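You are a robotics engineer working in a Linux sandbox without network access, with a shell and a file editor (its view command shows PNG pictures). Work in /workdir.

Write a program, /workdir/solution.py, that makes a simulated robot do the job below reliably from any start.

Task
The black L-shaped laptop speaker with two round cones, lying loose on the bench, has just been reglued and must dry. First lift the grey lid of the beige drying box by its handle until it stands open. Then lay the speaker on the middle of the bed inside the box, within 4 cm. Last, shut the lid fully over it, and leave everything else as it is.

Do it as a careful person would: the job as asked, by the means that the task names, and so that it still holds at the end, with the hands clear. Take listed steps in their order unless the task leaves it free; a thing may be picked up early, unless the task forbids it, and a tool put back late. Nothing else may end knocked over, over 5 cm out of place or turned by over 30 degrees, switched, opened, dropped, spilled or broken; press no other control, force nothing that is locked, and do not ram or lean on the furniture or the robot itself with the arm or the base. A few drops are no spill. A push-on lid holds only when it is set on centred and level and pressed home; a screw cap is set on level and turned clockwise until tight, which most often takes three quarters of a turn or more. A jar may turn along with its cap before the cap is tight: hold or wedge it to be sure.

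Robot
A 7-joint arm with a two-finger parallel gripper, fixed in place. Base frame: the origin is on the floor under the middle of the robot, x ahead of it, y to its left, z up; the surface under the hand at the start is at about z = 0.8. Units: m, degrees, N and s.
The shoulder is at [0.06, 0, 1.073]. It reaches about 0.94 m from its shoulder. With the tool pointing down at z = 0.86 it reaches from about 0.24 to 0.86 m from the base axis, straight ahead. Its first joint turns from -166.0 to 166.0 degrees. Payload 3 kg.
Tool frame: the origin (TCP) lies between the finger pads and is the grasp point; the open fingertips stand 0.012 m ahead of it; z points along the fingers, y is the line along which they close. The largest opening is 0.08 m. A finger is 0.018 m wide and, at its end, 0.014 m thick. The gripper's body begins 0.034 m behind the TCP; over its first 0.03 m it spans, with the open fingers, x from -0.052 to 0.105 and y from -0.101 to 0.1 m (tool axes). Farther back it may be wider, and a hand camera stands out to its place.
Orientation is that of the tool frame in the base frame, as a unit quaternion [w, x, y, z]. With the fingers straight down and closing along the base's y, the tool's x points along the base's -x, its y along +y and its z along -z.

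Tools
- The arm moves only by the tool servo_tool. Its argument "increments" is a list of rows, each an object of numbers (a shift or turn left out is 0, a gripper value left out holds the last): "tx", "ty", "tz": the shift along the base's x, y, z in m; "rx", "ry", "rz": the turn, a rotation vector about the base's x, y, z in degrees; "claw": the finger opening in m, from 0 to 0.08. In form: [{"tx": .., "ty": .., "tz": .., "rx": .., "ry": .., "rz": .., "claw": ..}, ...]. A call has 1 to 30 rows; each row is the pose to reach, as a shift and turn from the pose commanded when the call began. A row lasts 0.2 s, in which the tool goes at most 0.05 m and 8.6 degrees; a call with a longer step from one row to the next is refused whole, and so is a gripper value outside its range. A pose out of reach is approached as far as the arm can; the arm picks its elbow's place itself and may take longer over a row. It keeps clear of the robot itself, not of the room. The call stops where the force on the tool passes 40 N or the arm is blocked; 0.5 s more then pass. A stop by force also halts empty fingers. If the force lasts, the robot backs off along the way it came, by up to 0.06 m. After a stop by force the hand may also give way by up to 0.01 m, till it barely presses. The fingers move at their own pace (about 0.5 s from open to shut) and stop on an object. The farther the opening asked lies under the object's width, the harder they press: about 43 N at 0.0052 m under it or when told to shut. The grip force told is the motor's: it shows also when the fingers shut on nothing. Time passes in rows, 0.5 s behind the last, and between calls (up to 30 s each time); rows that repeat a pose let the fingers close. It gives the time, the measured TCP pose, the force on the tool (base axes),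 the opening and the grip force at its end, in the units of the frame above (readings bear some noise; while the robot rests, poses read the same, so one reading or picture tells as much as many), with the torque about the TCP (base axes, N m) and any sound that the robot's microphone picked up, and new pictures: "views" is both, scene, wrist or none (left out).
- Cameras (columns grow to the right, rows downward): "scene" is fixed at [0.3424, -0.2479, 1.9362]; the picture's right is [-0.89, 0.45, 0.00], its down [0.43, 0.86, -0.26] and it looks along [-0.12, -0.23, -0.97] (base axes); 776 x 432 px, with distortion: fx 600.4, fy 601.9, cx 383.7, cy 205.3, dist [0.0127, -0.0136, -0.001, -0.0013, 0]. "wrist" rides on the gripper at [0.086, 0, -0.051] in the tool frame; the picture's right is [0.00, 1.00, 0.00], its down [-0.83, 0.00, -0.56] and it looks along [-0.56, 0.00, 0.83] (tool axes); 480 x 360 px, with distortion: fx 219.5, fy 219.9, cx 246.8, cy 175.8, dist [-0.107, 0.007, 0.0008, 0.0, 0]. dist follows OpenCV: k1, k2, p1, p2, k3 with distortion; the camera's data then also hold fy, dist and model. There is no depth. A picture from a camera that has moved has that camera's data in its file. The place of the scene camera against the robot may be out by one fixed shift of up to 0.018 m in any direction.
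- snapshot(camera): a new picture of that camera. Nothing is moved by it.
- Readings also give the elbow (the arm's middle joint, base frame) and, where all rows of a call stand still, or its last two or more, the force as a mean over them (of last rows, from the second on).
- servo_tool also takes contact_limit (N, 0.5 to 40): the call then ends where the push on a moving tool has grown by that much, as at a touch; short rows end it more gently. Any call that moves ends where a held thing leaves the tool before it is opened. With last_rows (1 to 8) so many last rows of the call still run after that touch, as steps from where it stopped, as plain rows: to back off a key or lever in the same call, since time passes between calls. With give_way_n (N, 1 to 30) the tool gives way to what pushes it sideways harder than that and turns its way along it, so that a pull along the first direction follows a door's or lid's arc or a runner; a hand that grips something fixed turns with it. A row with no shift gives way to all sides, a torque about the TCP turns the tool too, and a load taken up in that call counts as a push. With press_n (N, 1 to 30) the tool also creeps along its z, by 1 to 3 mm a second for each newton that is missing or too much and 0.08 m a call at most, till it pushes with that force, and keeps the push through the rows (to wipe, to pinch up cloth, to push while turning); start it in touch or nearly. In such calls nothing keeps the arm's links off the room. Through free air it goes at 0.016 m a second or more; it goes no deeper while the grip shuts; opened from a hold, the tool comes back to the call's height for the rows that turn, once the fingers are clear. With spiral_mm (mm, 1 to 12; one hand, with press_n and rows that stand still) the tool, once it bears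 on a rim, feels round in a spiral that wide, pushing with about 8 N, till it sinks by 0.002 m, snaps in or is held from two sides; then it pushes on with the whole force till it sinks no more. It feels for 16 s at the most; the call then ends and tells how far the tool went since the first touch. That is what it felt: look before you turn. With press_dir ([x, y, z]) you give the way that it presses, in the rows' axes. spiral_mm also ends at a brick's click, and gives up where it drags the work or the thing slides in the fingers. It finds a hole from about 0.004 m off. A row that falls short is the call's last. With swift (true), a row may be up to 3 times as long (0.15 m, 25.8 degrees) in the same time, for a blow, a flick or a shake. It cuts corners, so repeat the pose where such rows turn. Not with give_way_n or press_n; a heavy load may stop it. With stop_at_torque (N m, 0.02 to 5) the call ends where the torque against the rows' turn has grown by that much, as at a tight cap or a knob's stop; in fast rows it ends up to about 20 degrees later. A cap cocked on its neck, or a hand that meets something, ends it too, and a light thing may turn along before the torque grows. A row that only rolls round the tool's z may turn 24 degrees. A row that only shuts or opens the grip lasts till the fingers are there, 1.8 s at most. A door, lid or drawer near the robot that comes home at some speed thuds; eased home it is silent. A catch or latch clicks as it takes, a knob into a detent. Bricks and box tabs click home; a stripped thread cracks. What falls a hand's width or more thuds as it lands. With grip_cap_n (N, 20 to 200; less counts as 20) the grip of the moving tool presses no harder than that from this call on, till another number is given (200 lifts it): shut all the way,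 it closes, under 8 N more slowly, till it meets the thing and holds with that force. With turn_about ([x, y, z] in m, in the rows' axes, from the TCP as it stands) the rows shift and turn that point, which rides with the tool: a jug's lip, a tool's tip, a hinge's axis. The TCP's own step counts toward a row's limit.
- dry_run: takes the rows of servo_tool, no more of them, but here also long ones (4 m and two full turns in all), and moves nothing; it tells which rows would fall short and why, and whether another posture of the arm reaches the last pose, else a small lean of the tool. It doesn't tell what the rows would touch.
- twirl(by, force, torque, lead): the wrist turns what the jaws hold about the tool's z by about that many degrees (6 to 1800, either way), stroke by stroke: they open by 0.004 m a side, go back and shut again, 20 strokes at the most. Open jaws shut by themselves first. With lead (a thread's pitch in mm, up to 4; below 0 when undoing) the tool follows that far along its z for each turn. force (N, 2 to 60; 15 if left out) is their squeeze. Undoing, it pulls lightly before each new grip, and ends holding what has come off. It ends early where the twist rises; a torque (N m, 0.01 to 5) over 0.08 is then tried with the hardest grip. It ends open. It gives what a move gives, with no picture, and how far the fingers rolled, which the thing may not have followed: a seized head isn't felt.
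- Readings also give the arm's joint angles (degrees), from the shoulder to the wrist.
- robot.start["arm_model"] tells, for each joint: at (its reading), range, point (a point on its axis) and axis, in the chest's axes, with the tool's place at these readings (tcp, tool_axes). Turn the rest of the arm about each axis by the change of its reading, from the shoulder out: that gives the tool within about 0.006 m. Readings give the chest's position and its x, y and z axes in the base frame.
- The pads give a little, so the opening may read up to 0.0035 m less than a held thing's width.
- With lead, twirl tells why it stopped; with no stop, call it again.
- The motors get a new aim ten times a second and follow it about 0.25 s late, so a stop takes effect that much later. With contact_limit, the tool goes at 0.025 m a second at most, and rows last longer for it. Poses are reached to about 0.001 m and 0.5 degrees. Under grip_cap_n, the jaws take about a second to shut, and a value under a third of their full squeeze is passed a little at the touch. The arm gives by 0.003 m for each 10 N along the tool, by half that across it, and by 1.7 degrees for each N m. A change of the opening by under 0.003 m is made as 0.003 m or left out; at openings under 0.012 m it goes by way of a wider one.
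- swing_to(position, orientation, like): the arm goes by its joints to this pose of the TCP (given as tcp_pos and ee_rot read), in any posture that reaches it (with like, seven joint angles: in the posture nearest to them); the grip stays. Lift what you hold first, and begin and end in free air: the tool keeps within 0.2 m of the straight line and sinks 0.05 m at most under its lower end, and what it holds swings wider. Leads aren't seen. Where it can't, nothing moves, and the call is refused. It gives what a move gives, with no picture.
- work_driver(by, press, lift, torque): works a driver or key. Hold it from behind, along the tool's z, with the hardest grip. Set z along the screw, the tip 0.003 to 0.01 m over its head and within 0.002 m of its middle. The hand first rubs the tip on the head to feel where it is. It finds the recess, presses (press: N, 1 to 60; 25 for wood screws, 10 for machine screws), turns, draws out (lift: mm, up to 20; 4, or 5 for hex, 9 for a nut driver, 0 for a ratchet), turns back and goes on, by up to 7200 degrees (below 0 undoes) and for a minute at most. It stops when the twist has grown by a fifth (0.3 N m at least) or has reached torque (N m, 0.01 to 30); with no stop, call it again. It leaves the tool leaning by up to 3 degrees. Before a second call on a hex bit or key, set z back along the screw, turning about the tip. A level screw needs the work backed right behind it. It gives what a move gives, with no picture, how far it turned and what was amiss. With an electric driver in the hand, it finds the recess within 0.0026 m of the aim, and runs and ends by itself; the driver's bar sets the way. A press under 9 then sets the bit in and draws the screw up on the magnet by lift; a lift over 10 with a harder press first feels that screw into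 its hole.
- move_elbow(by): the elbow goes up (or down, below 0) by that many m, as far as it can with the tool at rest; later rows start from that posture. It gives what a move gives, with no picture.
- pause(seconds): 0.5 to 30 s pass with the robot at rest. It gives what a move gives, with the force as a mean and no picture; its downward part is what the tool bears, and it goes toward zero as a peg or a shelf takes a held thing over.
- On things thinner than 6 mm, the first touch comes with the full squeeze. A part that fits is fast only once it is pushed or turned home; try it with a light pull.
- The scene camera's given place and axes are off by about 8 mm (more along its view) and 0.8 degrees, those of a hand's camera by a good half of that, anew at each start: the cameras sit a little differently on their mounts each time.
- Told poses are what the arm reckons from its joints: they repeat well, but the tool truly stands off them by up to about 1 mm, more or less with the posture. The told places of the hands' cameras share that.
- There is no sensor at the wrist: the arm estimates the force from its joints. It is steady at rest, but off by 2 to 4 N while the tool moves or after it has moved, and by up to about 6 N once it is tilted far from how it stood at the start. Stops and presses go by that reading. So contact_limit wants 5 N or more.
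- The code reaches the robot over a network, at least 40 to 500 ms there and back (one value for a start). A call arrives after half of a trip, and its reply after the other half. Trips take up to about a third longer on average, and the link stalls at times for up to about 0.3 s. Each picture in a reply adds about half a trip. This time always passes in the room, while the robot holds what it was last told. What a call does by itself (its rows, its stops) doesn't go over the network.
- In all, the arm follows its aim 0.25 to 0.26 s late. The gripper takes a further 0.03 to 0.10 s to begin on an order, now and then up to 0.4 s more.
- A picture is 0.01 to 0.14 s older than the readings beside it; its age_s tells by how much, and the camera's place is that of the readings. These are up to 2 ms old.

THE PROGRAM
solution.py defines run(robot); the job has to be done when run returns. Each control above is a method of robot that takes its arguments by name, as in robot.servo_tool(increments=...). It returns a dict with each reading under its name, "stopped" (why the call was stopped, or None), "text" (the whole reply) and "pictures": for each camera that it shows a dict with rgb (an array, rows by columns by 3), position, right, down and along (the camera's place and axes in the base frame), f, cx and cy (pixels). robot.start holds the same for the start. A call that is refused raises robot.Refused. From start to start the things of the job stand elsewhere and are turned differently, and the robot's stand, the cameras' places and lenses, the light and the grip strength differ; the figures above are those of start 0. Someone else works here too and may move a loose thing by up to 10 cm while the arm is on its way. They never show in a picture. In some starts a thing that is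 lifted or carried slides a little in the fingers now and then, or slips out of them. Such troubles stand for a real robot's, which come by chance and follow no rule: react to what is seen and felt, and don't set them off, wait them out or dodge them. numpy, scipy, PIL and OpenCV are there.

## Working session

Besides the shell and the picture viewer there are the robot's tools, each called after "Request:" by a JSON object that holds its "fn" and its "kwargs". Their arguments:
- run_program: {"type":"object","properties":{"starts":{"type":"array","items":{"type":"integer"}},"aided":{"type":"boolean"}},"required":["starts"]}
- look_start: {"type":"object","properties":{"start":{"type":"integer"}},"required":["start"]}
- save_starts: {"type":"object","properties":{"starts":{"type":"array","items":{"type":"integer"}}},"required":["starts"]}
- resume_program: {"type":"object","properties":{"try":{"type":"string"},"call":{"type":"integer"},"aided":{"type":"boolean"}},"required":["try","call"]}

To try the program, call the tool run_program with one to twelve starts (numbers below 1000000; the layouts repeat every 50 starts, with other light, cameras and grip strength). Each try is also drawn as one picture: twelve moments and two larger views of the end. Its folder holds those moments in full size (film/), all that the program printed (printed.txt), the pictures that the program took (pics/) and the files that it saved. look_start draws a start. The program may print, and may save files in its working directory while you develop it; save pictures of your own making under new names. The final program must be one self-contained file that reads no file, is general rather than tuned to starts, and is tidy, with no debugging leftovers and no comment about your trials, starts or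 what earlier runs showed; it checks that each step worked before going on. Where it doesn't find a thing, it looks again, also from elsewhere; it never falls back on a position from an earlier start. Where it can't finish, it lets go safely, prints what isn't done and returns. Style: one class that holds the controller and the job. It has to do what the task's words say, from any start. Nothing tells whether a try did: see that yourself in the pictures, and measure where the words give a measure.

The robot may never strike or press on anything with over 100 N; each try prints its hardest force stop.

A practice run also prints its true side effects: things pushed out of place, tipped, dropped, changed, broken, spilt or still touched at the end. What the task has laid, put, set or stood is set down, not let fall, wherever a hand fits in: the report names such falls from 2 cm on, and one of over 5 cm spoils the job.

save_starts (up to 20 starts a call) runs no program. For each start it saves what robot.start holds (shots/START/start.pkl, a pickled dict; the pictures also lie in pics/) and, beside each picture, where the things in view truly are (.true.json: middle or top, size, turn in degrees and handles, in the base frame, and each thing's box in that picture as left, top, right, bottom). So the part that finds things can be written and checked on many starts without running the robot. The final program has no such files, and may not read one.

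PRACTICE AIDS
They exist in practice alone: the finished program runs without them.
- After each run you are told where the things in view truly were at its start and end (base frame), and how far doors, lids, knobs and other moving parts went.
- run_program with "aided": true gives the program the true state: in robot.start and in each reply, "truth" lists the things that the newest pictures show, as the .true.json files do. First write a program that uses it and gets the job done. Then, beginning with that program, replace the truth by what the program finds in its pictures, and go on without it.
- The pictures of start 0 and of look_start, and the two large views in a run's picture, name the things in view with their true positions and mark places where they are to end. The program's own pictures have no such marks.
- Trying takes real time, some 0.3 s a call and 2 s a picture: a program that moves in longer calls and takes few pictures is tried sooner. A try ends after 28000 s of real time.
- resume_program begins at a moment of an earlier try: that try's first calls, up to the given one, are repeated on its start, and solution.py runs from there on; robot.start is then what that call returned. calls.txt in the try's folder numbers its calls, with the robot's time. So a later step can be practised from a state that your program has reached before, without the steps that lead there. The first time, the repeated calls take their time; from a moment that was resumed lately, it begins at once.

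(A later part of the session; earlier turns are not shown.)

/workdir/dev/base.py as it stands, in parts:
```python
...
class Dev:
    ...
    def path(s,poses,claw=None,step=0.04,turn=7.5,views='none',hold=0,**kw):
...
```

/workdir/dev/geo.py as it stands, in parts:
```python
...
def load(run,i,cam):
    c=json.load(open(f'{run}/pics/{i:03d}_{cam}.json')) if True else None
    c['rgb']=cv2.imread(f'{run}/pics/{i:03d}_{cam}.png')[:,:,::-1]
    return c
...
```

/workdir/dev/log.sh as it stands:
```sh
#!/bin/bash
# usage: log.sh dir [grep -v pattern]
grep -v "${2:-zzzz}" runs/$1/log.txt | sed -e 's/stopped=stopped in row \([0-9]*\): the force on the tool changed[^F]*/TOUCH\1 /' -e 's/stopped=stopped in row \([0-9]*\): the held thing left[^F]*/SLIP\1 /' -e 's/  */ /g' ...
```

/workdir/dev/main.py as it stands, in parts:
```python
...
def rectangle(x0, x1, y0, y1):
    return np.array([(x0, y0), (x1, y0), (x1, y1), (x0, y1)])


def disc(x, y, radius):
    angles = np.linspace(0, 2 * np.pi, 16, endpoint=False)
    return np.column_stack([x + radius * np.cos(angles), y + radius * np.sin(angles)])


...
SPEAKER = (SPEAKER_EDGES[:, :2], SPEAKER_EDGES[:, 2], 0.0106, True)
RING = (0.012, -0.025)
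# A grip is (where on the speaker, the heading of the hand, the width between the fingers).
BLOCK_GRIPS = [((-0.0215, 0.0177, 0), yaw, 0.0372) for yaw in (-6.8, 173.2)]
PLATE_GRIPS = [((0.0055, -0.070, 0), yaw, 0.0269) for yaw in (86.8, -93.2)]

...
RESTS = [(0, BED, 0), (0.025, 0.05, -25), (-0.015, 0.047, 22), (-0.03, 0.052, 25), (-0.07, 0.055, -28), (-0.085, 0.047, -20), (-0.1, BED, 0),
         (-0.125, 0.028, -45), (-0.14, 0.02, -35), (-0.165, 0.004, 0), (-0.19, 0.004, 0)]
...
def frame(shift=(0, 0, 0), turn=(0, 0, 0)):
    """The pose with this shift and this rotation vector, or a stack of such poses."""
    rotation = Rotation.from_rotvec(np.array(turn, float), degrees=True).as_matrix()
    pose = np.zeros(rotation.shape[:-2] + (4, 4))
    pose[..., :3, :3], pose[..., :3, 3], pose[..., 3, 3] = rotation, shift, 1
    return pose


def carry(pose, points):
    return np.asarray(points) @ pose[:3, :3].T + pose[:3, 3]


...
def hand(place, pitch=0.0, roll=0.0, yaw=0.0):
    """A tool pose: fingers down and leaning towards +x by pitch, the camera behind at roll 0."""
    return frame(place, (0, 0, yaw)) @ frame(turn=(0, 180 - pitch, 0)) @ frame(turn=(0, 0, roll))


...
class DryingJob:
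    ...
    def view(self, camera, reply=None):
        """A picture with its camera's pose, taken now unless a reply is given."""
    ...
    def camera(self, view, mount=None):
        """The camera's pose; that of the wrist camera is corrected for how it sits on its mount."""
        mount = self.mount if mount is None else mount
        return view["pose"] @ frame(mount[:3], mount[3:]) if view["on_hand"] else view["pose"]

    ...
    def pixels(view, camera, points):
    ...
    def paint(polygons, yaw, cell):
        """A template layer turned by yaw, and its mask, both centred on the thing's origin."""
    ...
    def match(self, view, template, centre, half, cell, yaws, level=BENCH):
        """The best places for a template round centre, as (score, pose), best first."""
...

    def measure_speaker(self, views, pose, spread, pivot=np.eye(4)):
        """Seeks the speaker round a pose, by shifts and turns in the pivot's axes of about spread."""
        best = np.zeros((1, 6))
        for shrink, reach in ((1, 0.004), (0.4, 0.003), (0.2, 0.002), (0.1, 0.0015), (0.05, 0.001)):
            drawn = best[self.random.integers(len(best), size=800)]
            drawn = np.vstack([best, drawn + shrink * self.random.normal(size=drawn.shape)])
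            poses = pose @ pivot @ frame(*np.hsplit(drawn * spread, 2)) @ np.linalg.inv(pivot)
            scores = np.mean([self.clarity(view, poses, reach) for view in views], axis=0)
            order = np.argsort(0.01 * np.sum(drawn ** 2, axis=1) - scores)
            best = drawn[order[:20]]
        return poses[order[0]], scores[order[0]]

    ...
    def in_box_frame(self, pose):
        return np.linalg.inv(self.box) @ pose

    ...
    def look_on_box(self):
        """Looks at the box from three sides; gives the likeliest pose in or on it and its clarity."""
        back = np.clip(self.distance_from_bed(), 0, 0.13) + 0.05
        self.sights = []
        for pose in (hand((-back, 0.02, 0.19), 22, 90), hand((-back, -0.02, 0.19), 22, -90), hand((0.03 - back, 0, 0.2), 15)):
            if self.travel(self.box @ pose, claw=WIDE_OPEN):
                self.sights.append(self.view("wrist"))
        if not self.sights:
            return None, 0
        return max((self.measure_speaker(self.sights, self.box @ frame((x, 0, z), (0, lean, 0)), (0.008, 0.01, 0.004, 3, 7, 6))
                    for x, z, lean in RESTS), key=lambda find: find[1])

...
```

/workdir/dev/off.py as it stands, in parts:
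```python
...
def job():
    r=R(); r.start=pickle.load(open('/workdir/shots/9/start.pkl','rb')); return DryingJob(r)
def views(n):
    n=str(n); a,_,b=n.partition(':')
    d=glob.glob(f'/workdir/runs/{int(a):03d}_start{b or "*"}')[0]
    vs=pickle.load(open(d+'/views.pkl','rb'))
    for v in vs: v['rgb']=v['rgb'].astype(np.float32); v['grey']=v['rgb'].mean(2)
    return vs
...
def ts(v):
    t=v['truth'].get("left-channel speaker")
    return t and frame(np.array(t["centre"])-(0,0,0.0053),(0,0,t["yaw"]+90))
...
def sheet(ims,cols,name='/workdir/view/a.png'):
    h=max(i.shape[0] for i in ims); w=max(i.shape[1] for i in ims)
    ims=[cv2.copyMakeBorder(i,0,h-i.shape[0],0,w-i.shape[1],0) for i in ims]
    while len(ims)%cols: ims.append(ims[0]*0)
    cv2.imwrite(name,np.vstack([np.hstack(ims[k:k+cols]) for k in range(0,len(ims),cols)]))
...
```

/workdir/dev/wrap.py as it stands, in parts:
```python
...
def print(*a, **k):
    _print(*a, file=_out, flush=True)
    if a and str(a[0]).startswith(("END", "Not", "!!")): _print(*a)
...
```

View /workdir/view/a.png

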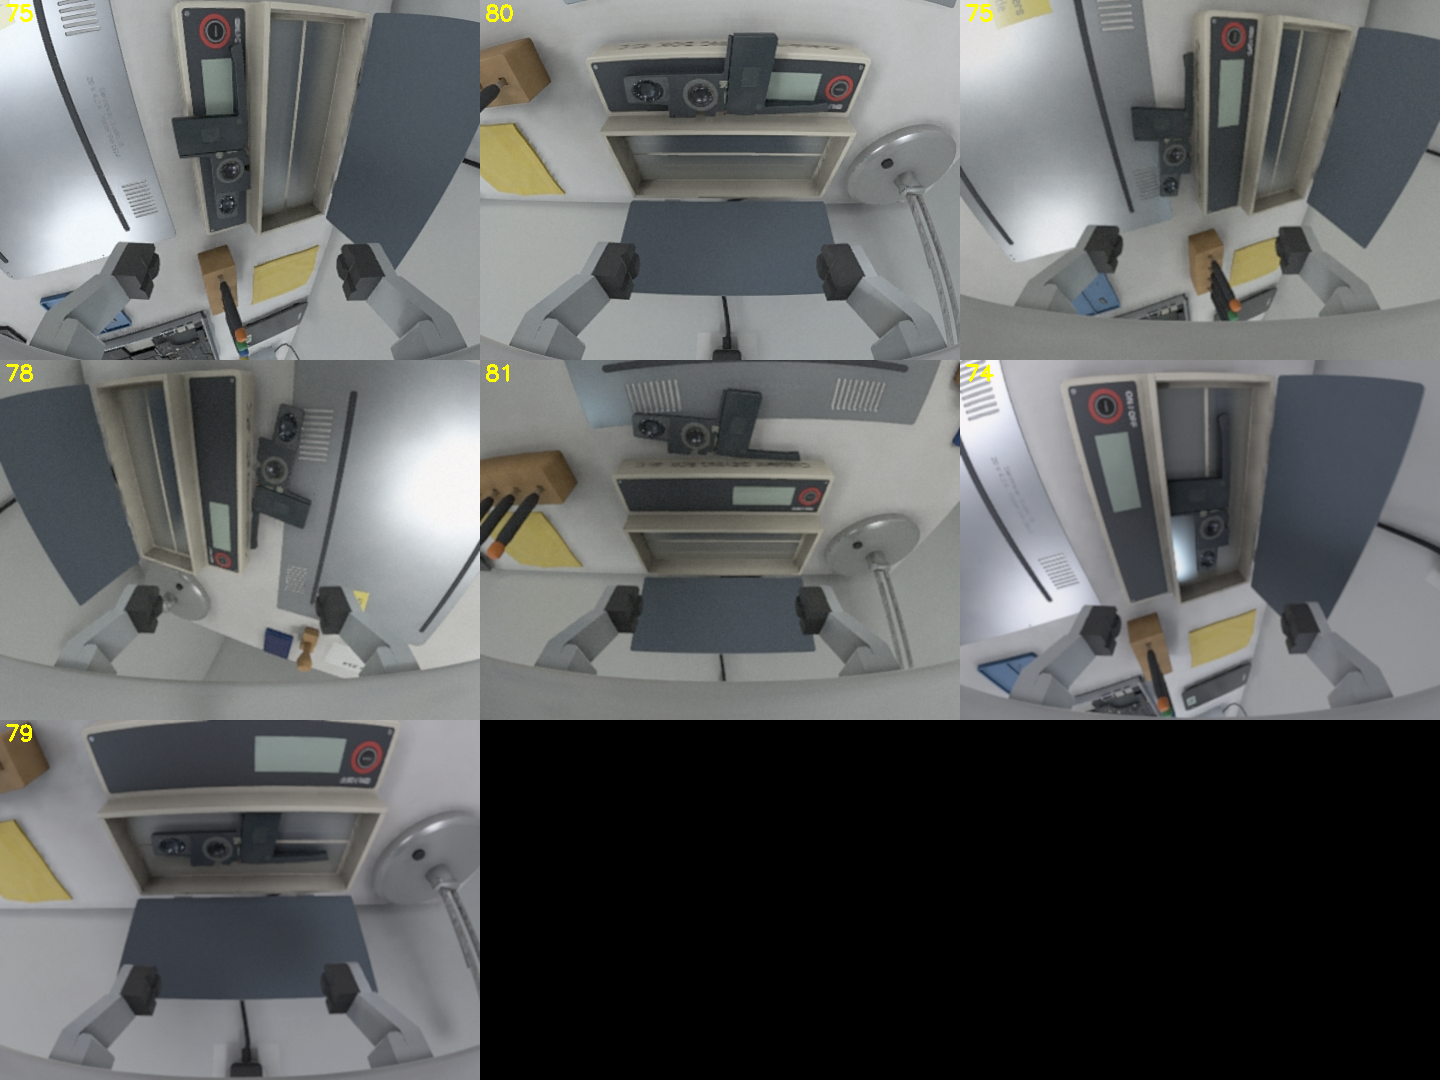

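Request:
{"fn": "run_program", "kwargs": {"starts": [9,7,23], "aided": true}}

```text
start 9: the program ran to its end; ended at 811 s after 453 calls; force stops 0; side effects: none; picture: runs/012_start9/film.png
truly, at the start (base frame, m): glue drying box lid middle [0.878, 0.12, 0.866], turned to -0.0 degrees (shut 0.0, open 100.0); left-channel speaker middle [0.302, 0.243, 0.805], turned -83.0 degrees; glue drying box bed top [0.88, 0.12, 0.836], turned -90.0 degrees
truly, at the end (base frame, m): glue drying box lid middle [0.941, 0.12, 0.923], turned to 98.2 degrees (shut 0.0, open 100.0); left-channel speaker middle [0.859, 0.124, 0.855], turned -102.0 degrees; glue drying box bed top [0.88, 0.12, 0.836], turned -90.0 degrees; bottom cover middle [0.601, 0.15, 0.802], turned -88.0 degrees; fault note middle [0.61, 0.27, 0.802], turned -82.0 degrees; screw tray middle [0.55, -0.155, 0.804], turned -90.0 degrees; right-hand laptop fan middle [0.37, -0.171, 0.804], turned -90.0 degrees; right-hand fan wheel middle [0.37, -0.17, 0.804], turned to -0.0 degrees (shut 0.0, open 360.0); index card middle [0.54, 0.415, 0.801], turned 0.0 degrees; rubber stamp middle [0.645, 0.385, 0.833], turned -90.0 degrees; star driver middle [0.775, -0.095, 0.872], turned -90.0 degrees; glue drying box power key middle [0.795, 0.223, 0.836], slid to -0.0 (shut 0.0, open 0.002); battery link middle [0.574, -0.189, 0.804], turned -82.0 degrees; five point driver middle [0.775, -0.131, 0.872], turned -90.0 degrees
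truly, parts that move: glue drying box lid turns from 0 (shut) to 100 (open) degrees: -0 at the start, -0 to 98.2 on the way, 98.2 at the end; right-hand fan wheel turns from 0 (shut) to 360 (open) degrees: -0 at the start, -0 to -0 on the way, -0 at the end; glue drying box power key slides from 0 (shut) to 2 (open) mm: -0 at the start, -0 to -0 on the way, -0 at the end; desk lamp switch slides from 0 (shut) to 2 (open) mm: -0 at the start, -0 to -0 on the way, -0 at the end; laptop lid turns from 0 (shut) to 125 (open) degrees: -0 at the start, -0 to -0 on the way, -0 at the end
Not done: laying the speaker on the bed, shutting the lid (the speaker would not come to lie on the bed).
END t 811.1 calls 453

start 7: the program ran to its end; ended at 676 s after 394 calls; force stops 0; side effects: none; picture: runs/012_start7/film.png
truly, at the start (base frame, m): glue drying box lid middle [0.847, -0.394, 0.866], turned to -0.0 degrees (shut 0.0, open 100.0); left-channel speaker middle [0.362, 0.015, 0.805], turned -141.0 degrees; glue drying box bed top [0.848, -0.395, 0.836], turned -135.0 degrees; laptop middle [0.257, -0.61, 0.813], turned -135.0 degrees; port board middle [0.417, -0.547, 0.817], turned -135.0 degrees; battery link middle [0.414, -0.398, 0.804], turned -127.0 degrees; laptop lid middle [0.256, -0.609, 0.802], turned to -0.0 degrees (shut 0.0, open 125.0); flat driver middle [0.546, -0.552, 0.872], turned -135.0 degrees; screw tray middle [0.421, -0.357, 0.804], turned -135.0 degrees; cross driver middle [0.573, -0.525, 0.872], turned -135.0 degrees; logic board middle [0.279, -0.667, 0.814], turned -135.0 degrees; five point driver middle [0.597, -0.499, 0.872], turned -135.0 degrees; right-hand fan wheel middle [0.283, -0.24, 0.804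], turned to -0.0 degrees (shut 0.0, open 360.0); right-hand laptop fan middle [0.282, -0.241, 0.804], turned -135.0 degrees; star driver middle [0.623, -0.473, 0.872], turned -135.0 degrees; driver block middle [0.583, -0.513, 0.821], turned -135.0 degrees
truly, at the end (base frame, m): glue drying box lid middle [0.847, -0.394, 0.866], turned to -0.0 degrees (shut 0.0, open 100.0); glue drying box bed top [0.848, -0.395, 0.836], turned -135.0 degrees; bottom cover middle [0.679, -0.175, 0.802], turned -134.0 degrees; fault note middle [0.771, -0.097, 0.802], turned -128.0 degrees; screw tray middle [0.421, -0.357, 0.804], turned -135.0 degrees; right-hand laptop fan middle [0.282, -0.241, 0.804], turned -135.0 degrees; right-hand fan wheel middle [0.283, -0.24, 0.804], turned to -0.0 degrees (shut 0.0, open 360.0); index card middle [0.817, 0.053, 0.801], turned -45.0 degrees; rubber stamp middle [0.87, -0.042, 0.833], turned -135.0 degrees; star driver middle [0.623, -0.473, 0.872], turned -135.0 degrees; glue drying box power key middle [0.861, -0.263, 0.836], slid to -0.0 (shut 0.0, open 0.002); battery link middle [0.414, -0.398, 0.804], turned -127.0 degrees; five point driver middle [0.597, -0.499, 0.872], turned -135.0 degrees
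truly, parts that move: glue drying box lid turns from 0 (shut) to 100 (open) degrees: -0 at the start, -0 to 96.9 on the way, -0 at the end; laptop lid turns from 0 (shut) to 125 (open) degrees: -0 at the start, -0 to -0 on the way, -0 at the end; right-hand fan wheel turns from 0 (shut) to 360 (open) degrees: -0 at the start, -0 to -0 on the way, -0 at the end; glue drying box power key slides from 0 (shut) to 2 (open) mm: -0 at the start, -0 to -0 on the way, -0 at the end; desk lamp switch slides from 0 (shut) to 2 (open) mm: -0 at the start, -0 to -0 on the way, -0 at the end
END t 675.8 calls 394

start 23: the program ran to its end; ended at 833 s after 508 calls; force stops 0; side effects: none; picture: runs/012_start23/film.png
truly, at the start (base frame, m): glue drying box lid middle [0.17, -0.878, 0.866], turned to -0.0 degrees (shut 0.0, open 100.0); left-channel speaker middle [0.019, -0.295, 0.805], turned 113.0 degrees; glue drying box bed top [0.17, -0.88, 0.836], turned 180.0 degrees; battery link middle [-0.139, -0.574, 0.804], turned -172.0 degrees; screw tray middle [-0.105, -0.55, 0.804], turned -180.0 degrees; flat driver middle [-0.154, -0.776, 0.872], turned -180.0 degrees; right-hand fan wheel middle [-0.12, -0.37, 0.804], turned to -0.0 degrees (shut 0.0, open 360.0); right-hand laptop fan middle [-0.121, -0.37, 0.804], turned -180.0 degrees; cross driver middle [-0.117, -0.776, 0.872], turned 180.0 degrees; five point driver middle [-0.081, -0.775, 0.872], turned -180.0 degrees; star driver middle [-0.045, -0.775, 0.872], turned -180.0 degrees; port board middle [-0.242, -0.682, 0.817], turned 180.0 degrees; driver block middle [-0.1, -0.775, 0.821], turned -180.0 degrees; laptop middle [-0.4, -0.613, 0.813], turned 180.0 degrees
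truly, at the end (base frame, m): glue drying box lid middle [0.17, -0.938, 0.923], turned to 94.7 degrees (shut 0.0, open 100.0); left-channel speaker middle [0.172, -0.867, 0.841], turned 168.0 degrees; glue drying box bed top [0.17, -0.88, 0.836], turned 180.0 degrees; bottom cover middle [0.2, -0.601, 0.802], turned -178.0 degrees; fault note middle [0.32, -0.61, 0.802], turned -172.0 degrees; screw tray middle [-0.105, -0.55, 0.804], turned -180.0 degrees; right-hand laptop fan middle [-0.121, -0.37, 0.804], turned -180.0 degrees; right-hand fan wheel middle [-0.12, -0.37, 0.804], turned to -0.0 degrees (shut 0.0, open 360.0); index card middle [0.465, -0.54, 0.801], turned -90.0 degrees; rubber stamp middle [0.435, -0.645, 0.833], turned -180.0 degrees; star driver middle [-0.045, -0.775, 0.872], turned -180.0 degrees; glue drying box power key middle [0.274, -0.796, 0.836], slid to -0.0 (shut 0.0, open 0.002); battery link middle [-0.139, -0.574, 0.804], turned -172.0 degrees; five point driver middle [-0.081, -0.775, 0.872], turned -180.0 degrees
truly, parts that move: glue drying box lid turns from 0 (shut) to 100 (open) degrees: -0 at the start, -0 to 94.7 on the way, 94.7 at the end; right-hand fan wheel turns from 0 (shut) to 360 (open) degrees: -0 at the start, -0 to -0 on the way, -0 at the end; glue drying box power key slides from 0 (shut) to 2 (open) mm: -0 at the start, -0 to -0 on the way, -0 at the end; desk lamp switch slides from 0 (shut) to 2 (open) mm: -0 at the start, -0 to -0 on the way, -0 at the end; laptop lid turns from 0 (shut) to 125 (open) degrees: -0 at the start, -0 to -0 on the way, -0 at the end
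Not done: laying the speaker on the bed, shutting the lid (the speaker would not come to lie on the bed).
END t 833.4 calls 508
```

```bash
cd /workdir && for s in 9 7 23; do echo "== $s"; dev/log.sh 012_start$s "<genexpr>\|lid True\|survey\|stand_by\|move short\|still_\|set_down\|FOUND at .-0.2[78]" | sed -n '/DROP/,$p' | sed -e 's/ q=.*//' -e 's/ F=.* p=/ /' | awk '!/FOUND/' | head -46; done
```

```text
== 9
#76 DROP at -0.01
#86 ONBOX 0.60 at [-0.007 -0.001 0.035] [ 1. -1. 2.] err [-0.8 0.1 -0.5] [ 1.2 -0.5 0.7] 0 true [-0.006 -0.001 0.036]
#87 grip -6.8 pitch 6
#94 PARK from 0.010
 #97 servo_tool t=175.8 TOUCH6 [0.579, 0.1368, 0.8159]
#104 grip -6.8 pitch 6
#116 DROP at -0.048
#126 ONBOX 0.42 at [-0.096 -0.022 0.034] [-0. 6. -2.] err [-68.4 -40.9 -15.8] [-0.7 5.5 9.5] 25 true [-0.02 0.004 0.05 ]
#148 ONBOX 0.38 at [-0.097 -0.009 0.036] [-3. 5. -4.] err [-72. -28.5 -13.7] [-3.4 5.2 8.1] 25 true [-0.02 0.004 0.05 ]
#149 grip -6.8 pitch 6
 #153 servo_tool t=270.8 TOUCH11 [0.7642, 0.1298, 0.8515]
#164 ONBOX 0.43 at [-0.099 -0.02 0.034] [-2. 0. -4.] err [-72.1 -40. -15.4] [-1.6 0.2 7.9] 25 true [-0.02 0.004 0.05 ]
#186 ONBOX 0.41 at [-0.098 -0.007 0.031] [-2. -3. -4.] err [-73.2 -26.4 -18.7] [-1.2 -3.5 8.4] 25 true [-0.02 0.004 0.05 ]
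#187 grip -6.8 pitch 6
 #191 servo_tool t=340.2 TOUCH10 [0.7619, 0.133, 0.8498]
#201 ONBOX 0.41 at [-0.098 -0.006 0.032] [-1. -3. -3.] err [-73.4 -25.7 -17.9] [-0.9 -3. 8.6] 25 true [-0.02 0.004 0.05 ]
#222 ONBOX 0.47 at [-0.098 -0.022 0.032] [-1. -0. -3.] err [-70.1 -41.3 -17.6] [-0.6 -0.5 8.8] 25 true [-0.02 0.004 0.05 ]
#223 grip -6.8 pitch 6
 #227 servo_tool t=408.3 TOUCH12 [0.7613, 0.1187, 0.8497]
#236 ONBOX 0.41 at [-0.098 -0.005 0.032] [-1. -2. -4.] err [-73.8 -25.2 -17.9] [-1.1 -2.2 8.2] 25 true [-0.02 0.004 0.05 ]
#257 ONBOX 0.40 at [-0.097 -0.005 0.032] [-2. 1. -4.] err [-73.4 -24.9 -17.5] [-1.9 0.5 8.1] 25 true [-0.02 0.004 0.05 ]
#258 grip -6.8 pitch 6
 #262 servo_tool t=466.8 TOUCH12 [0.7614, 0.1363, 0.85]
#271 ONBOX 0.48 at [-0.097 -0.022 0.031] [ 0. -1. -3.] err [-69.7 -41.6 -18.5] [ 0.2 -1.3 9.3] 25 true [-0.02 0.004 0.05 ]
#293 ONBOX 0.41 at [-0.098 -0.014 0.033] [-1. -1. -3.] err [-72.5 -33.7 -16.6] [-0.7 -1.4 8.8] 25 true [-0.02 0.004 0.05 ]
#294 grip -6.8 pitch 6
 #298 servo_tool t=532.1 TOUCH12 [0.7608, 0.1214, 0.8498]
#309 ONBOX 0.46 at [-0.096 -0.023 0.03 ] [ 1. -0. -2.] err [-68.6 -42.4 -19.5] [ 0.8 -0.1 9.7] 25 true [-0.02 0.004 0.05 ]
#331 ONBOX 0.39 at [-0.099 -0.004 0.035] [-2. -1. -4.] err [-75.4 -23.7 -14.9] [-1.6 -1. 8.4] 25 true [-0.02 0.004 0.05 ]
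#332 grip -6.8 pitch 6
 #336 servo_tool t=601.4 TOUCH11 [0.7599, 0.137, 0.8495]
#347 ONBOX 0.48 at [-0.097 -0.022 0.03 ] [-1. -2. -3.] err [-69.2 -41.3 -19.3] [-0.4 -1.8 8.8] 25 true [-0.02 0.004 0.05 ]
#368 ONBOX 0.46 at [-0.098 -0.022 0.033] [-1. 1. -3.] err [-70.9 -41.3 -16.4] [-0.8 1.2 8.4] 25 true [-0.02 0.004 0.05 ]
#369 grip -6.8 pitch 6
 #373 servo_tool t=664.2 TOUCH11 [0.7614, 0.1182, 0.8491]
#385 ONBOX 0.41 at [-0.098 -0.005 0.032] [-3. -3. -4.] err [-73.7 -24.3 -17.8] [-2.4 -2.8 7.8] 25 true [-0.02 0.004 0.05 ]
#406 ONBOX 0.43 at [-0.098 -0.021 0.033] [-2. 4. -4.] err [-70.4 -40.6 -16.6] [-1.9 3.7 7.9] 25 true [-0.02 0.004 0.05 ]
#407 grip -6.8 pitch 6
 #411 servo_tool t=733.8 TOUCH12 [0.7626, 0.1184, 0.8501]
#422 ONBOX 0.45 at [-0.097 -0.021 0.031] [-2. -1. -4.] err [-70.2 -40.1 -18.4] [-1.7 -1.3 8. ] 25 true [-0.02 0.004 0.05 ]
#444 ONBOX 0.42 at [-0.098 -0.013 0.033] [-2. -1. -4.] err [-72.7 -32.6 -16.5] [-2.2 -1.5 7.8] 25 true [-0.02 0.004 0.05 ]
#445 grip -6.8 pitch 6
 #449 servo_tool t=804.3 TOUCH12 [0.7612, 0.1276, 0.8508]
Not done: laying the speaker on the bed, shutting the lid (the speaker would not come to lie on the bed).
END t 811.1 calls 453
== 7
#70 DROP at -0.126
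#81 ONBOX 0.92 at [-0.152 0.001 0.002] [ 3. 2. -2.] err [ 0.1 -0.2 0.2] [2.5 1.6 1. ] 3 true [-0.152 0.001 0.002]
#82 grip -6.8 pitch 20
#89 PARK from 0.150
#99 grip -6.8 pitch 20
#111 DROP at -0.141
#121 ONBOX 0.92 at [-0.152 -0.003 0.002] [ 1. 5. -2.] err [0.8 0.2 0.5] [ 1.3 4.9 -0.3] 3 true [-0.153 -0.003 0.002]
#122 grip -6.8 pitch 20
#129 PARK from 0.154
#139 grip -6.8 pitch 20
#147 grip -6.8 pitch 20
#159 DROP at -0.088
#170 ONBOX 0.43 at [-0.093 0.002 0.036] [-0. 0. -1.] err [-0. -0.5 0.1] [-0.2 0.2 -0.8] 0 true [-0.093 0.002 0.036]
#192 ONBOX 0.41 at [-0.19 0.008 -0.003] [-1. 9. -1.] err [-97.1 5.5 -38.4] [-1.3 9.2 -1. ] 0 true [-0.093 0.002 0.036]
#193 grip -6.8 pitch 20
#220 ONBOX 0.44 at [-0.093 0.002 0.035] [-1. -2. -1.] err [ 0.6 -0.3 -1.1] [-0.8 -1.6 -1.3] 0 true [-0.093 0.002 0.036]
#221 grip -6.8 pitch 20
 #225 servo_tool t=393.5 TOUCH12 [0.7812, -0.2972, 0.8513]
#228 PARK from 0.092
 #231 servo_tool t=403.1 TOUCH6 [0.6453, -0.1661, 0.8171]
#238 grip -6.8 pitch 20
#250 DROP at -0.015
#260 ONBOX 0.43 at [-0.014 -0.001 0.046] [ 2. 20. -0.] err [-0.9 0.7 -1.4] [ 2.2 20.1 -0.1] 22 true [-0.013 -0.001 0.048]
#281 ONBOX 0.46 at [-0.017 -0.003 0.047] [ 4. 19. 3.] err [-3.3 -1.3 -0.9] [ 4.2 18.7 3. ] 22 true [-0.013 -0.001 0.048]
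#282 grip -6.8 pitch 40
#289 PARK from 0.018
#300 grip -6.8 pitch 20
#312 DROP at -0.07
#323 ONBOX 0.48 at [-0.103 -0.002 0.036] [ 0. -4. -11.] err [0.9 0.9 0.6] [ 0.6 -4.3 1.4] 0 true [-0.104 -0.003 0.036]
#345 ONBOX 0.50 at [-0.103 -0.002 0.037] [ -1. -0. -12.] err [0.6 0.6 1.8] [-1. -0.6 0.4] 0 true [-0.104 -0.003 0.036]
#346 grip -6.8 pitch 20
 #359 servo_tool t=618.2 TOUCH10 [0.8444, -0.3653, 0.852]
#368 ONBOX 0.68 at [ 0.002 -0. 0.036] [ 2. -2. 2.] err [ 1.1 -0.1 -0.1] [ 1.5 -2.3 0.7] 0 true [ 0.001 -0. 0.036]
END t 675.8 calls 394
== 23
#70 DROP at -0.091
#80 ONBOX 0.45 at [-0.093 -0.002 0.038] [-4. -1. 1.] err [-0.5 -0.3 2. ] [-3.6 -0.5 -1.3] 0 true [-0.093 -0.002 0.036]
#101 ONBOX 0.44 at [-0.093 -0.002 0.037] [-1. 2. 0.] err [-0.5 -0.1 1.1] [-1.3 2.5 -1.5] 0 true [-0.093 -0.002 0.036]
#102 grip -6.8 pitch 20
#109 PARK from 0.094
#119 grip -6.8 pitch 20
#131 DROP at -0.05
#141 ONBOX 0.39 at [-0.098 -0.008 0.039] [-3. 6. -3.] err [-78.9 -24. -9.2] [-3.3 5.6 7.6] 22 true [-0.016 0. 0.048]
#162 ONBOX 0.42 at [-0.097 -0.022 0.034] [-1. 2. -3.] err [-75. -37.5 -13.6] [-0.9 2.1 8.5] 22 true [-0.016 0. 0.048]
#163 grip -6.8 pitch 20
 #167 servo_tool t=272.3 TOUCH11 [0.1682, -0.7615, 0.8506]
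#178 ONBOX 0.50 at [-0.098 -0.022 0.033] [ 0. -1. -2.] err [-76.8 -37.7 -14.8] [ 0.3 -1.3 8.7] 22 true [-0.016 0. 0.048]
#199 ONBOX 0.50 at [-0.098 -0.022 0.033] [ 0. -2. -2.] err [-76.6 -37.9 -15.1] [ 0.4 -2.1 8.7] 22 true [-0.016 0. 0.048]
#200 grip -6.8 pitch 20
 #204 servo_tool t=331.6 TOUCH12 [0.1665, -0.7592, 0.849]
#215 ONBOX 0.47 at [-0.098 -0.022 0.033] [-0. 3. -3.] err [-76.5 -37.9 -14.2] [-0.5 2.6 8.2] 22 true [-0.016 0. 0.048]
#236 ONBOX 0.47 at [-0.099 -0.022 0.034] [-1. -1. -3.] err [-77.3 -37.3 -13.8] [-0.8 -0.7 8.1] 22 true [-0.016 0. 0.048]
#237 grip -6.8 pitch 20
#252 ONBOX 0.49 at [-0.098 -0.021 0.033] [-1. -2. -3.] err [-77.7 -37.4 -14.6] [-0.5 -1.9 8. ] 22 true [-0.015 0. 0.048]
#273 ONBOX 0.48 at [-0.099 -0.02 0.033] [ 0. -5. -2.] err [-78.3 -36.5 -14.6] [ 0.8 -5.3 8.7] 22 true [-0.015 0. 0.048]
#274 grip -6.8 pitch 20
 #278 servo_tool t=448.9 TOUCH12 [0.1688, -0.7573, 0.848]
#289 ONBOX 0.49 at [-0.099 -0.021 0.033] [ 0. -2. -3.] err [-78.1 -37.3 -14.4] [ 0.6 -2. 8.6] 22 true [-0.015 0. 0.048]
#311 ONBOX 0.47 at [-0.099 -0.021 0.035] [-1. -2. -3.] err [-78.9 -37.6 -12.5] [-0.9 -2.1 7.8] 22 true [-0.015 0. 0.048]
#312 grip -6.8 pitch 20
 #316 servo_tool t=515.7 TOUCH12 [0.1698, -0.758, 0.8498]
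#327 ONBOX 0.50 at [-0.099 -0.021 0.035] [-2. -1. -4.] err [-78.6 -37.1 -13. ] [-1.8 -0.9 7.3] 22 true [-0.015 0. 0.048]
#349 ONBOX 0.49 at [-0.098 -0.022 0.033] [-1. -1. -3.] err [-77.6 -37.7 -14.3] [-0.7 -0.9 7.9] 22 true [-0.015 0. 0.048]
#350 grip -6.8 pitch 20
 #354 servo_tool t=576.8 TOUCH12 [0.1681, -0.76, 0.8499]
#365 ONBOX 0.49 at [-0.099 -0.021 0.035] [ 1. 1. -2.] err [-78.6 -37.4 -12.9] [1.2 0.7 9. ] 22 true [-0.015 0. 0.048]
#386 ONBOX 0.50 at [-0.099 -0.022 0.034] [ 0. -1. -3.] err [-78.4 -37.9 -13.3] [ 0.4 -1.3 8.5] 22 true [-0.015 0. 0.048]
#387 grip -6.8 pitch 20
#402 ONBOX 0.49 at [-0.098 -0.021 0.033] [-0. -2. -3.] err [-77.8 -39.9 -2.8] [ 0.2 -2.5 9.3] 0 true [-0.014 0.001 0.036]
#423 ONBOX 0.47 at [-0.098 -0.021 0.032] [ -2. -14. -3.] err [-77.8 -39.5 -3.7] [ -0.5 -13.7 8.8] 0 true [-0.014 0.001 0.036]
#424 grip -6.8 pitch 20
 #428 servo_tool t=694.8 TOUCH10 [0.1691, -0.7564, 0.8494]
#437 ONBOX 0.49 at [-0.098 -0.022 0.034] [-1. 2. -4.] err [-78. -40. -1.5] [-1.5 1.5 8.2] 0 true [-0.014 0.001 0.036]
#459 ONBOX 0.48 at [-0.098 -0.022 0.032] [-0. -5. -3.] err [-77.2 -40.5 -3.8] [ 0.3 -4.7 9.2] 0 true [-0.014 0.001 0.036]
#460 grip -6.8 pitch 20
 #464 servo_tool t=756.7 TOUCH11 [0.1673, -0.7589, 0.8488]
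#475 ONBOX 0.49 at [-0.099 -0.02 0.033] [-0. -4. -3.] err [-78.5 -39. -2.7] [ 0.1 -3.9 9.2] 0 true [-0.014 0.001 0.036]
#497 ONBOX 0.43 at [-0.099 -0.007 0.034] [-2. -2. -4.] err [-81.3 -26.2 -1.6] [-1.6 -2.4 8.4] 0 true [-0.014 0.001 0.036]
#498 grip -6.8 pitch 20
Not done: laying the speaker on the bed, shutting the lid (the speaker would not come to lie on the bed).
END t 833.4 calls 508
```

```bash
cd /workdir && cat > dev/boxdata.py <<'E'
import sys,re; sys.path.insert(0,'/workdir/dev')
from off import *
out=[]
for run in sys.argv[1:]:
    a,_,b=run.partition(':'); d=f'/workdir/runs/{int(a):03d}_start{b}'
    vs=views(run); last=None; seen={}
    for line in open(d+'/log.txt'):
        m=re.match(r'#(\d+) ONBOX',line)
        if not m: continue
        n=int(m.group(1)); sel=[v for v in vs if n-7<=v['n']<=n and v['on_hand'] and v['held'] is None][-3:]
        t=sel[-1]['truth']['left-channel speaker']; key=(tuple(np.round(t['centre'],2)),t['tilt'])
        seen[key]=seen.get(key,0)+1
        if seen[key]>2: continue
        for v in sel: v['rgb']=v['rgb'].astype(np.uint8); v.pop('grey',None)
        out.append(dict(run=run,n=n,views=[dict(v) for v in sel]))
import os
old=pickle.load(open('/tmp/onbox.pkl','rb')) if os.path.exists('/tmp/onbox.pkl') else []
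old=[o for o in old if o['run'] not in sys.argv[1:]]
pickle.dump(old+out,open('/tmp/onbox.pkl','wb')); print(len(old+out),[(o['run'],o['n'],len(o['views'])) for o in out])
E
python dev/boxdata.py 12:9 12:7 12:23; python - <<'E'
import sys; sys.path.insert(0,'/workdir/dev')
from off import *
j=job(); ims=[]
def rect(v,S):
    x,y=np.meshgrid(np.arange(-0.045,0.045,0.0003),np.arange(-0.1,0.1,0.0003),indexing='ij')
    P=carry(S,np.stack([x,y,x*0+0.0106],-1)); j.mount=v['mount']
    im=cv2.remap(v['rgb'].astype(np.float32),j.pixels(v,j.camera(v),P).astype(np.float32),None,cv2.INTER_CUBIC)
    return np.clip(im[:,:,::-1]*2.2,0,255).astype(np.uint8)
D=pickle.load(open('/tmp/onbox.pkl','rb'))
for o in D:
    if (o['run'],o['n']) in (('12:9',86),('12:7',81),('12:7',170),('12:23',80)):
        for v in o['views'][::2]: ims.append(rect(v,ts(v)))
sheet(ims,2)
E
```

```text
20 [('12:9', 86, 2), ('12:9', 126, 2), ('12:9', 148, 3), ('12:7', 81, 3), ('12:7', 121, 2), ('12:7', 170, 3), ('12:7', 192, 3), ('12:7', 260, 2), ('12:7', 281, 2), ('12:7', 323, 3), ('12:7', 345, 3), ('12:7', 368, 1), ('12:23', 80, 2), ('12:23', 101, 2), ('12:23', 141, 2), ('12:23', 162, 2), ('12:23', 252, 2), ('12:23', 273, 2), ('12:23', 402, 2), ('12:23', 423, 2)]
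```

View /workdir/view/a.png

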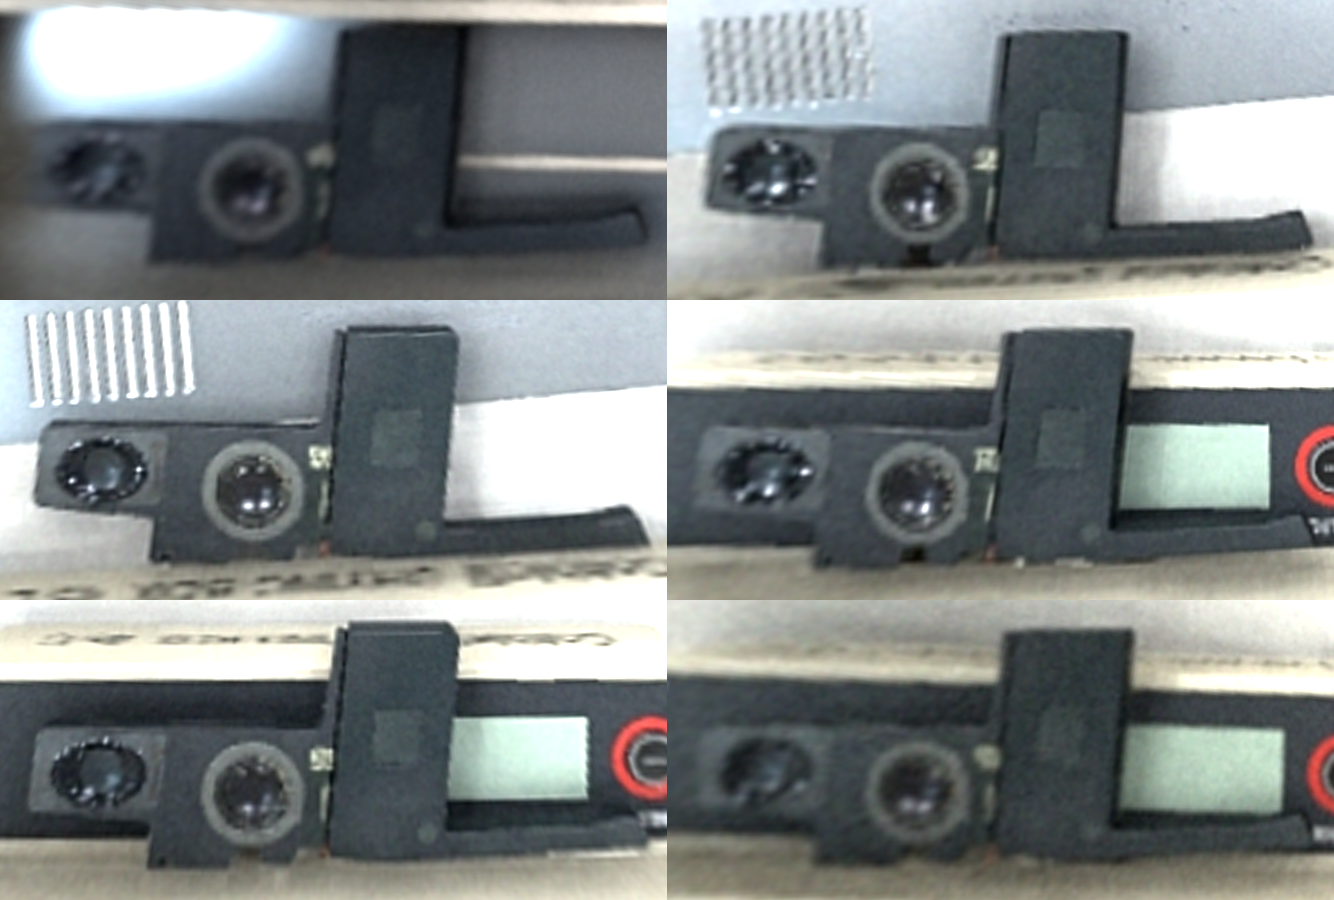

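```bash
cd /workdir && python - <<'E'
s=open('dev/main.py').read()
def rep(a,b):
    global s
    assert s.count(a)==1,a
    s=s.replace(a,b)
rep('''RING = (0.012, -0.025)
''','''RING = (0.012, -0.025)
SPEAKER_FACE = [(SPEAKER[0], (45,) * 3), (disc(*RING, 0.015), (70,) * 3), (disc(*RING, 0.0105), (38,) * 3),
                (disc(0.0058, -0.0705, 0.0115), (32,) * 3), (rectangle(-0.001, 0.005, -0.0075, -0.001), (90,) * 3)]
''')
rep('''    def measure_speaker(self''','''    def likeness(self, view, pose):
        """How well the picture at this pose correlates with the cones and plain parts of the top face."""
        cell = 0.001
        colours, mask = self.paint(SPEAKER_FACE, 0, cell)
        cells = np.argwhere(cv2.erode(mask, np.ones((5, 5))))
        points = carry(pose, np.insert((cells - len(mask) // 2) * cell, 2, SPEAKER[2], axis=1))
        camera = self.camera(view)
        found = map_coordinates(view["grey"], self.pixels(view, camera, points).T[::-1], order=1, mode="nearest")
        found = np.minimum(found, 2 * np.median(found)) + self.random.normal(size=len(found))
        return np.corrcoef(found, colours[(*cells.T, 0)])[0, 1]

    def measure_speaker(self''')
rep("(hand((-back, 0.02, 0.19), 22, 90), hand((-back, -0.02, 0.19), 22, -90), hand((0.03 - back, 0, 0.2), 15))","(hand((-back, 0.02, 0.19), 22, 90), hand((0.02 - back, 0, 0.2), 18), hand((-back, -0.02, 0.19), 22, -90))")
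open('dev/main.py','w').write(s)
E
sed -i 's/n-7<=v/n-9<=v/' dev/boxdata.py; python dev/boxdata.py 12:9 12:7 12:23 >/dev/null
cat > dev/t_box.py <<'E'
import sys,time; sys.path.insert(0,'/workdir/dev')
from off import *
import main
j=job(); D=pickle.load(open('/tmp/onbox.pkl','rb'))
for o in D:
    if sys.argv[1:] and o['run'].split(':')[0] not in sys.argv[1:]: continue
    vs=[dict(v,rgb=v['rgb'].astype(np.float32),grey=v['rgb'].astype(np.float32).mean(2)) for v in o['views']]
    j.mount=vs[-1]['mount']; j.box=vs[-1]['box']; t=vs[-1]['truth']['left-channel speaker']; t0=time.time()
    R=[]
    for x,z,lean in RESTS:
        p,c=j.measure_speaker(vs,j.box@frame((x,0,z),(0,lean,0)),(0.008,0.01,0.004,3,7,6))
        e=np.linalg.norm(carry(p,(0,0,0.0053))-t['centre'])
        R.append((e,c,[j.likeness(v,p) for v in vs],p))
    good=[r for r in R if r[0]<0.006]; bad=[r for r in R if r[0]>0.012]
    f=lambda r:f"e{r[0]*1000:.0f} c{r[1]:.2f} l{np.round(r[2],2)}"
    k=lambda r:r[1]+np.mean(r[2])
    print(o['run'],o['n'],j.in_box_frame(ts(vs[-1]))[0,3].round(3),t['tilt'],'| good',f(max(good,key=k)) if good else None,'| bad',f(max(bad,key=k)),'%.1fs'%(time.time()-t0))
E
python dev/t_box.py
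```

```text
12:9 86 -0.006 0 | good e1 c0.61 l[0.4 0.5] | bad e14 c0.32 l[0.07 0.25] 3.9s
12:9 126 -0.02 25 | good e3 c0.33 l[0.19 0.32] | bad e80 c0.45 l[-0.04 -0.09] 3.9s
12:9 148 -0.02 25 | good None | bad e80 c0.41 l[-0.05 -0.03 -0.09] 5.6s
12:7 81 -0.152 3 | good e1 c0.93 l[0.47 0.57 0.58] | bad e61 c0.41 l[-0.07 -0.01 -0.03] 5.5s
12:7 121 -0.153 3 | good e2 c0.95 l[0.44 0.59] | bad e63 c0.44 l[-0.08 -0.05] 4.0s
12:7 170 -0.093 0 | good e0 c0.42 l[0.48 0.65 0.57] | bad e105 c0.37 l[-0.05  0.07 -0.17] 5.9s
12:7 192 -0.093 0 | good e2 c0.36 l[0.25 0.33 0.37] | bad e104 c0.40 l[ 0.04  0.03 -0.28] 5.9s
12:7 260 -0.013 22 | good e2 c0.42 l[0.42 0.57] | bad e13 c0.37 l[-0.06  0.1 ] 4.3s
12:7 281 -0.013 22 | good e2 c0.31 l[-0.01  0.52  0.58] | bad e85 c0.21 l[ 0.1  -0.06 -0.07] 6.2s
12:7 323 -0.104 0 | good e1 c0.48 l[0.44 0.63 0.61] | bad e23 c0.23 l[0.05 0.16 0.12] 6.1s
12:7 345 -0.104 0 | good e2 c0.51 l[0.42 0.57 0.55] | bad e21 c0.23 l[0.06 0.17 0.13] 5.8s
12:7 368 0.001 0 | good e1 c0.68 l[0.49] | bad e17 c0.41 l[0.34] 2.0s
12:23 80 -0.093 0 | good e1 c0.44 l[0.47 0.56] | bad e123 c0.21 l[0.1  0.16] 4.2s
12:23 101 -0.093 0 | good e0 c0.29 l[0.09 0.43 0.56] | bad e123 c0.13 l[0.02 0.09 0.14] 5.8s
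12:23 141 -0.016 22 | good e3 c0.40 l[0.21 0.3 ] | bad e84 c0.46 l[-0.06 -0.08] 4.1s
12:23 162 -0.016 22 | good e4 c0.24 l[-0.02  0.14  0.12] | bad e83 c0.23 l[ 0.07 -0.08 -0.06] 6.1s
12:23 252 -0.015 22 | good None | bad e15 c0.35 l[0.15 0.08] 4.0s
12:23 273 -0.015 22 | good e6 c0.26 l[-0.05  0.04  0.11] | bad e85 c0.29 l[ 0.09 -0.11 -0.08] 6.1s
12:23 402 -0.014 0 | good e1 c0.40 l[0.4  0.28] | bad e88 c0.49 l[-0.09 -0.08] 3.8s
12:23 423 -0.014 0 | good e1 c0.27 l[-0.02  0.4   0.31] | bad e88 c0.33 l[ 0.14 -0.09 -0.07] 6.0s
```

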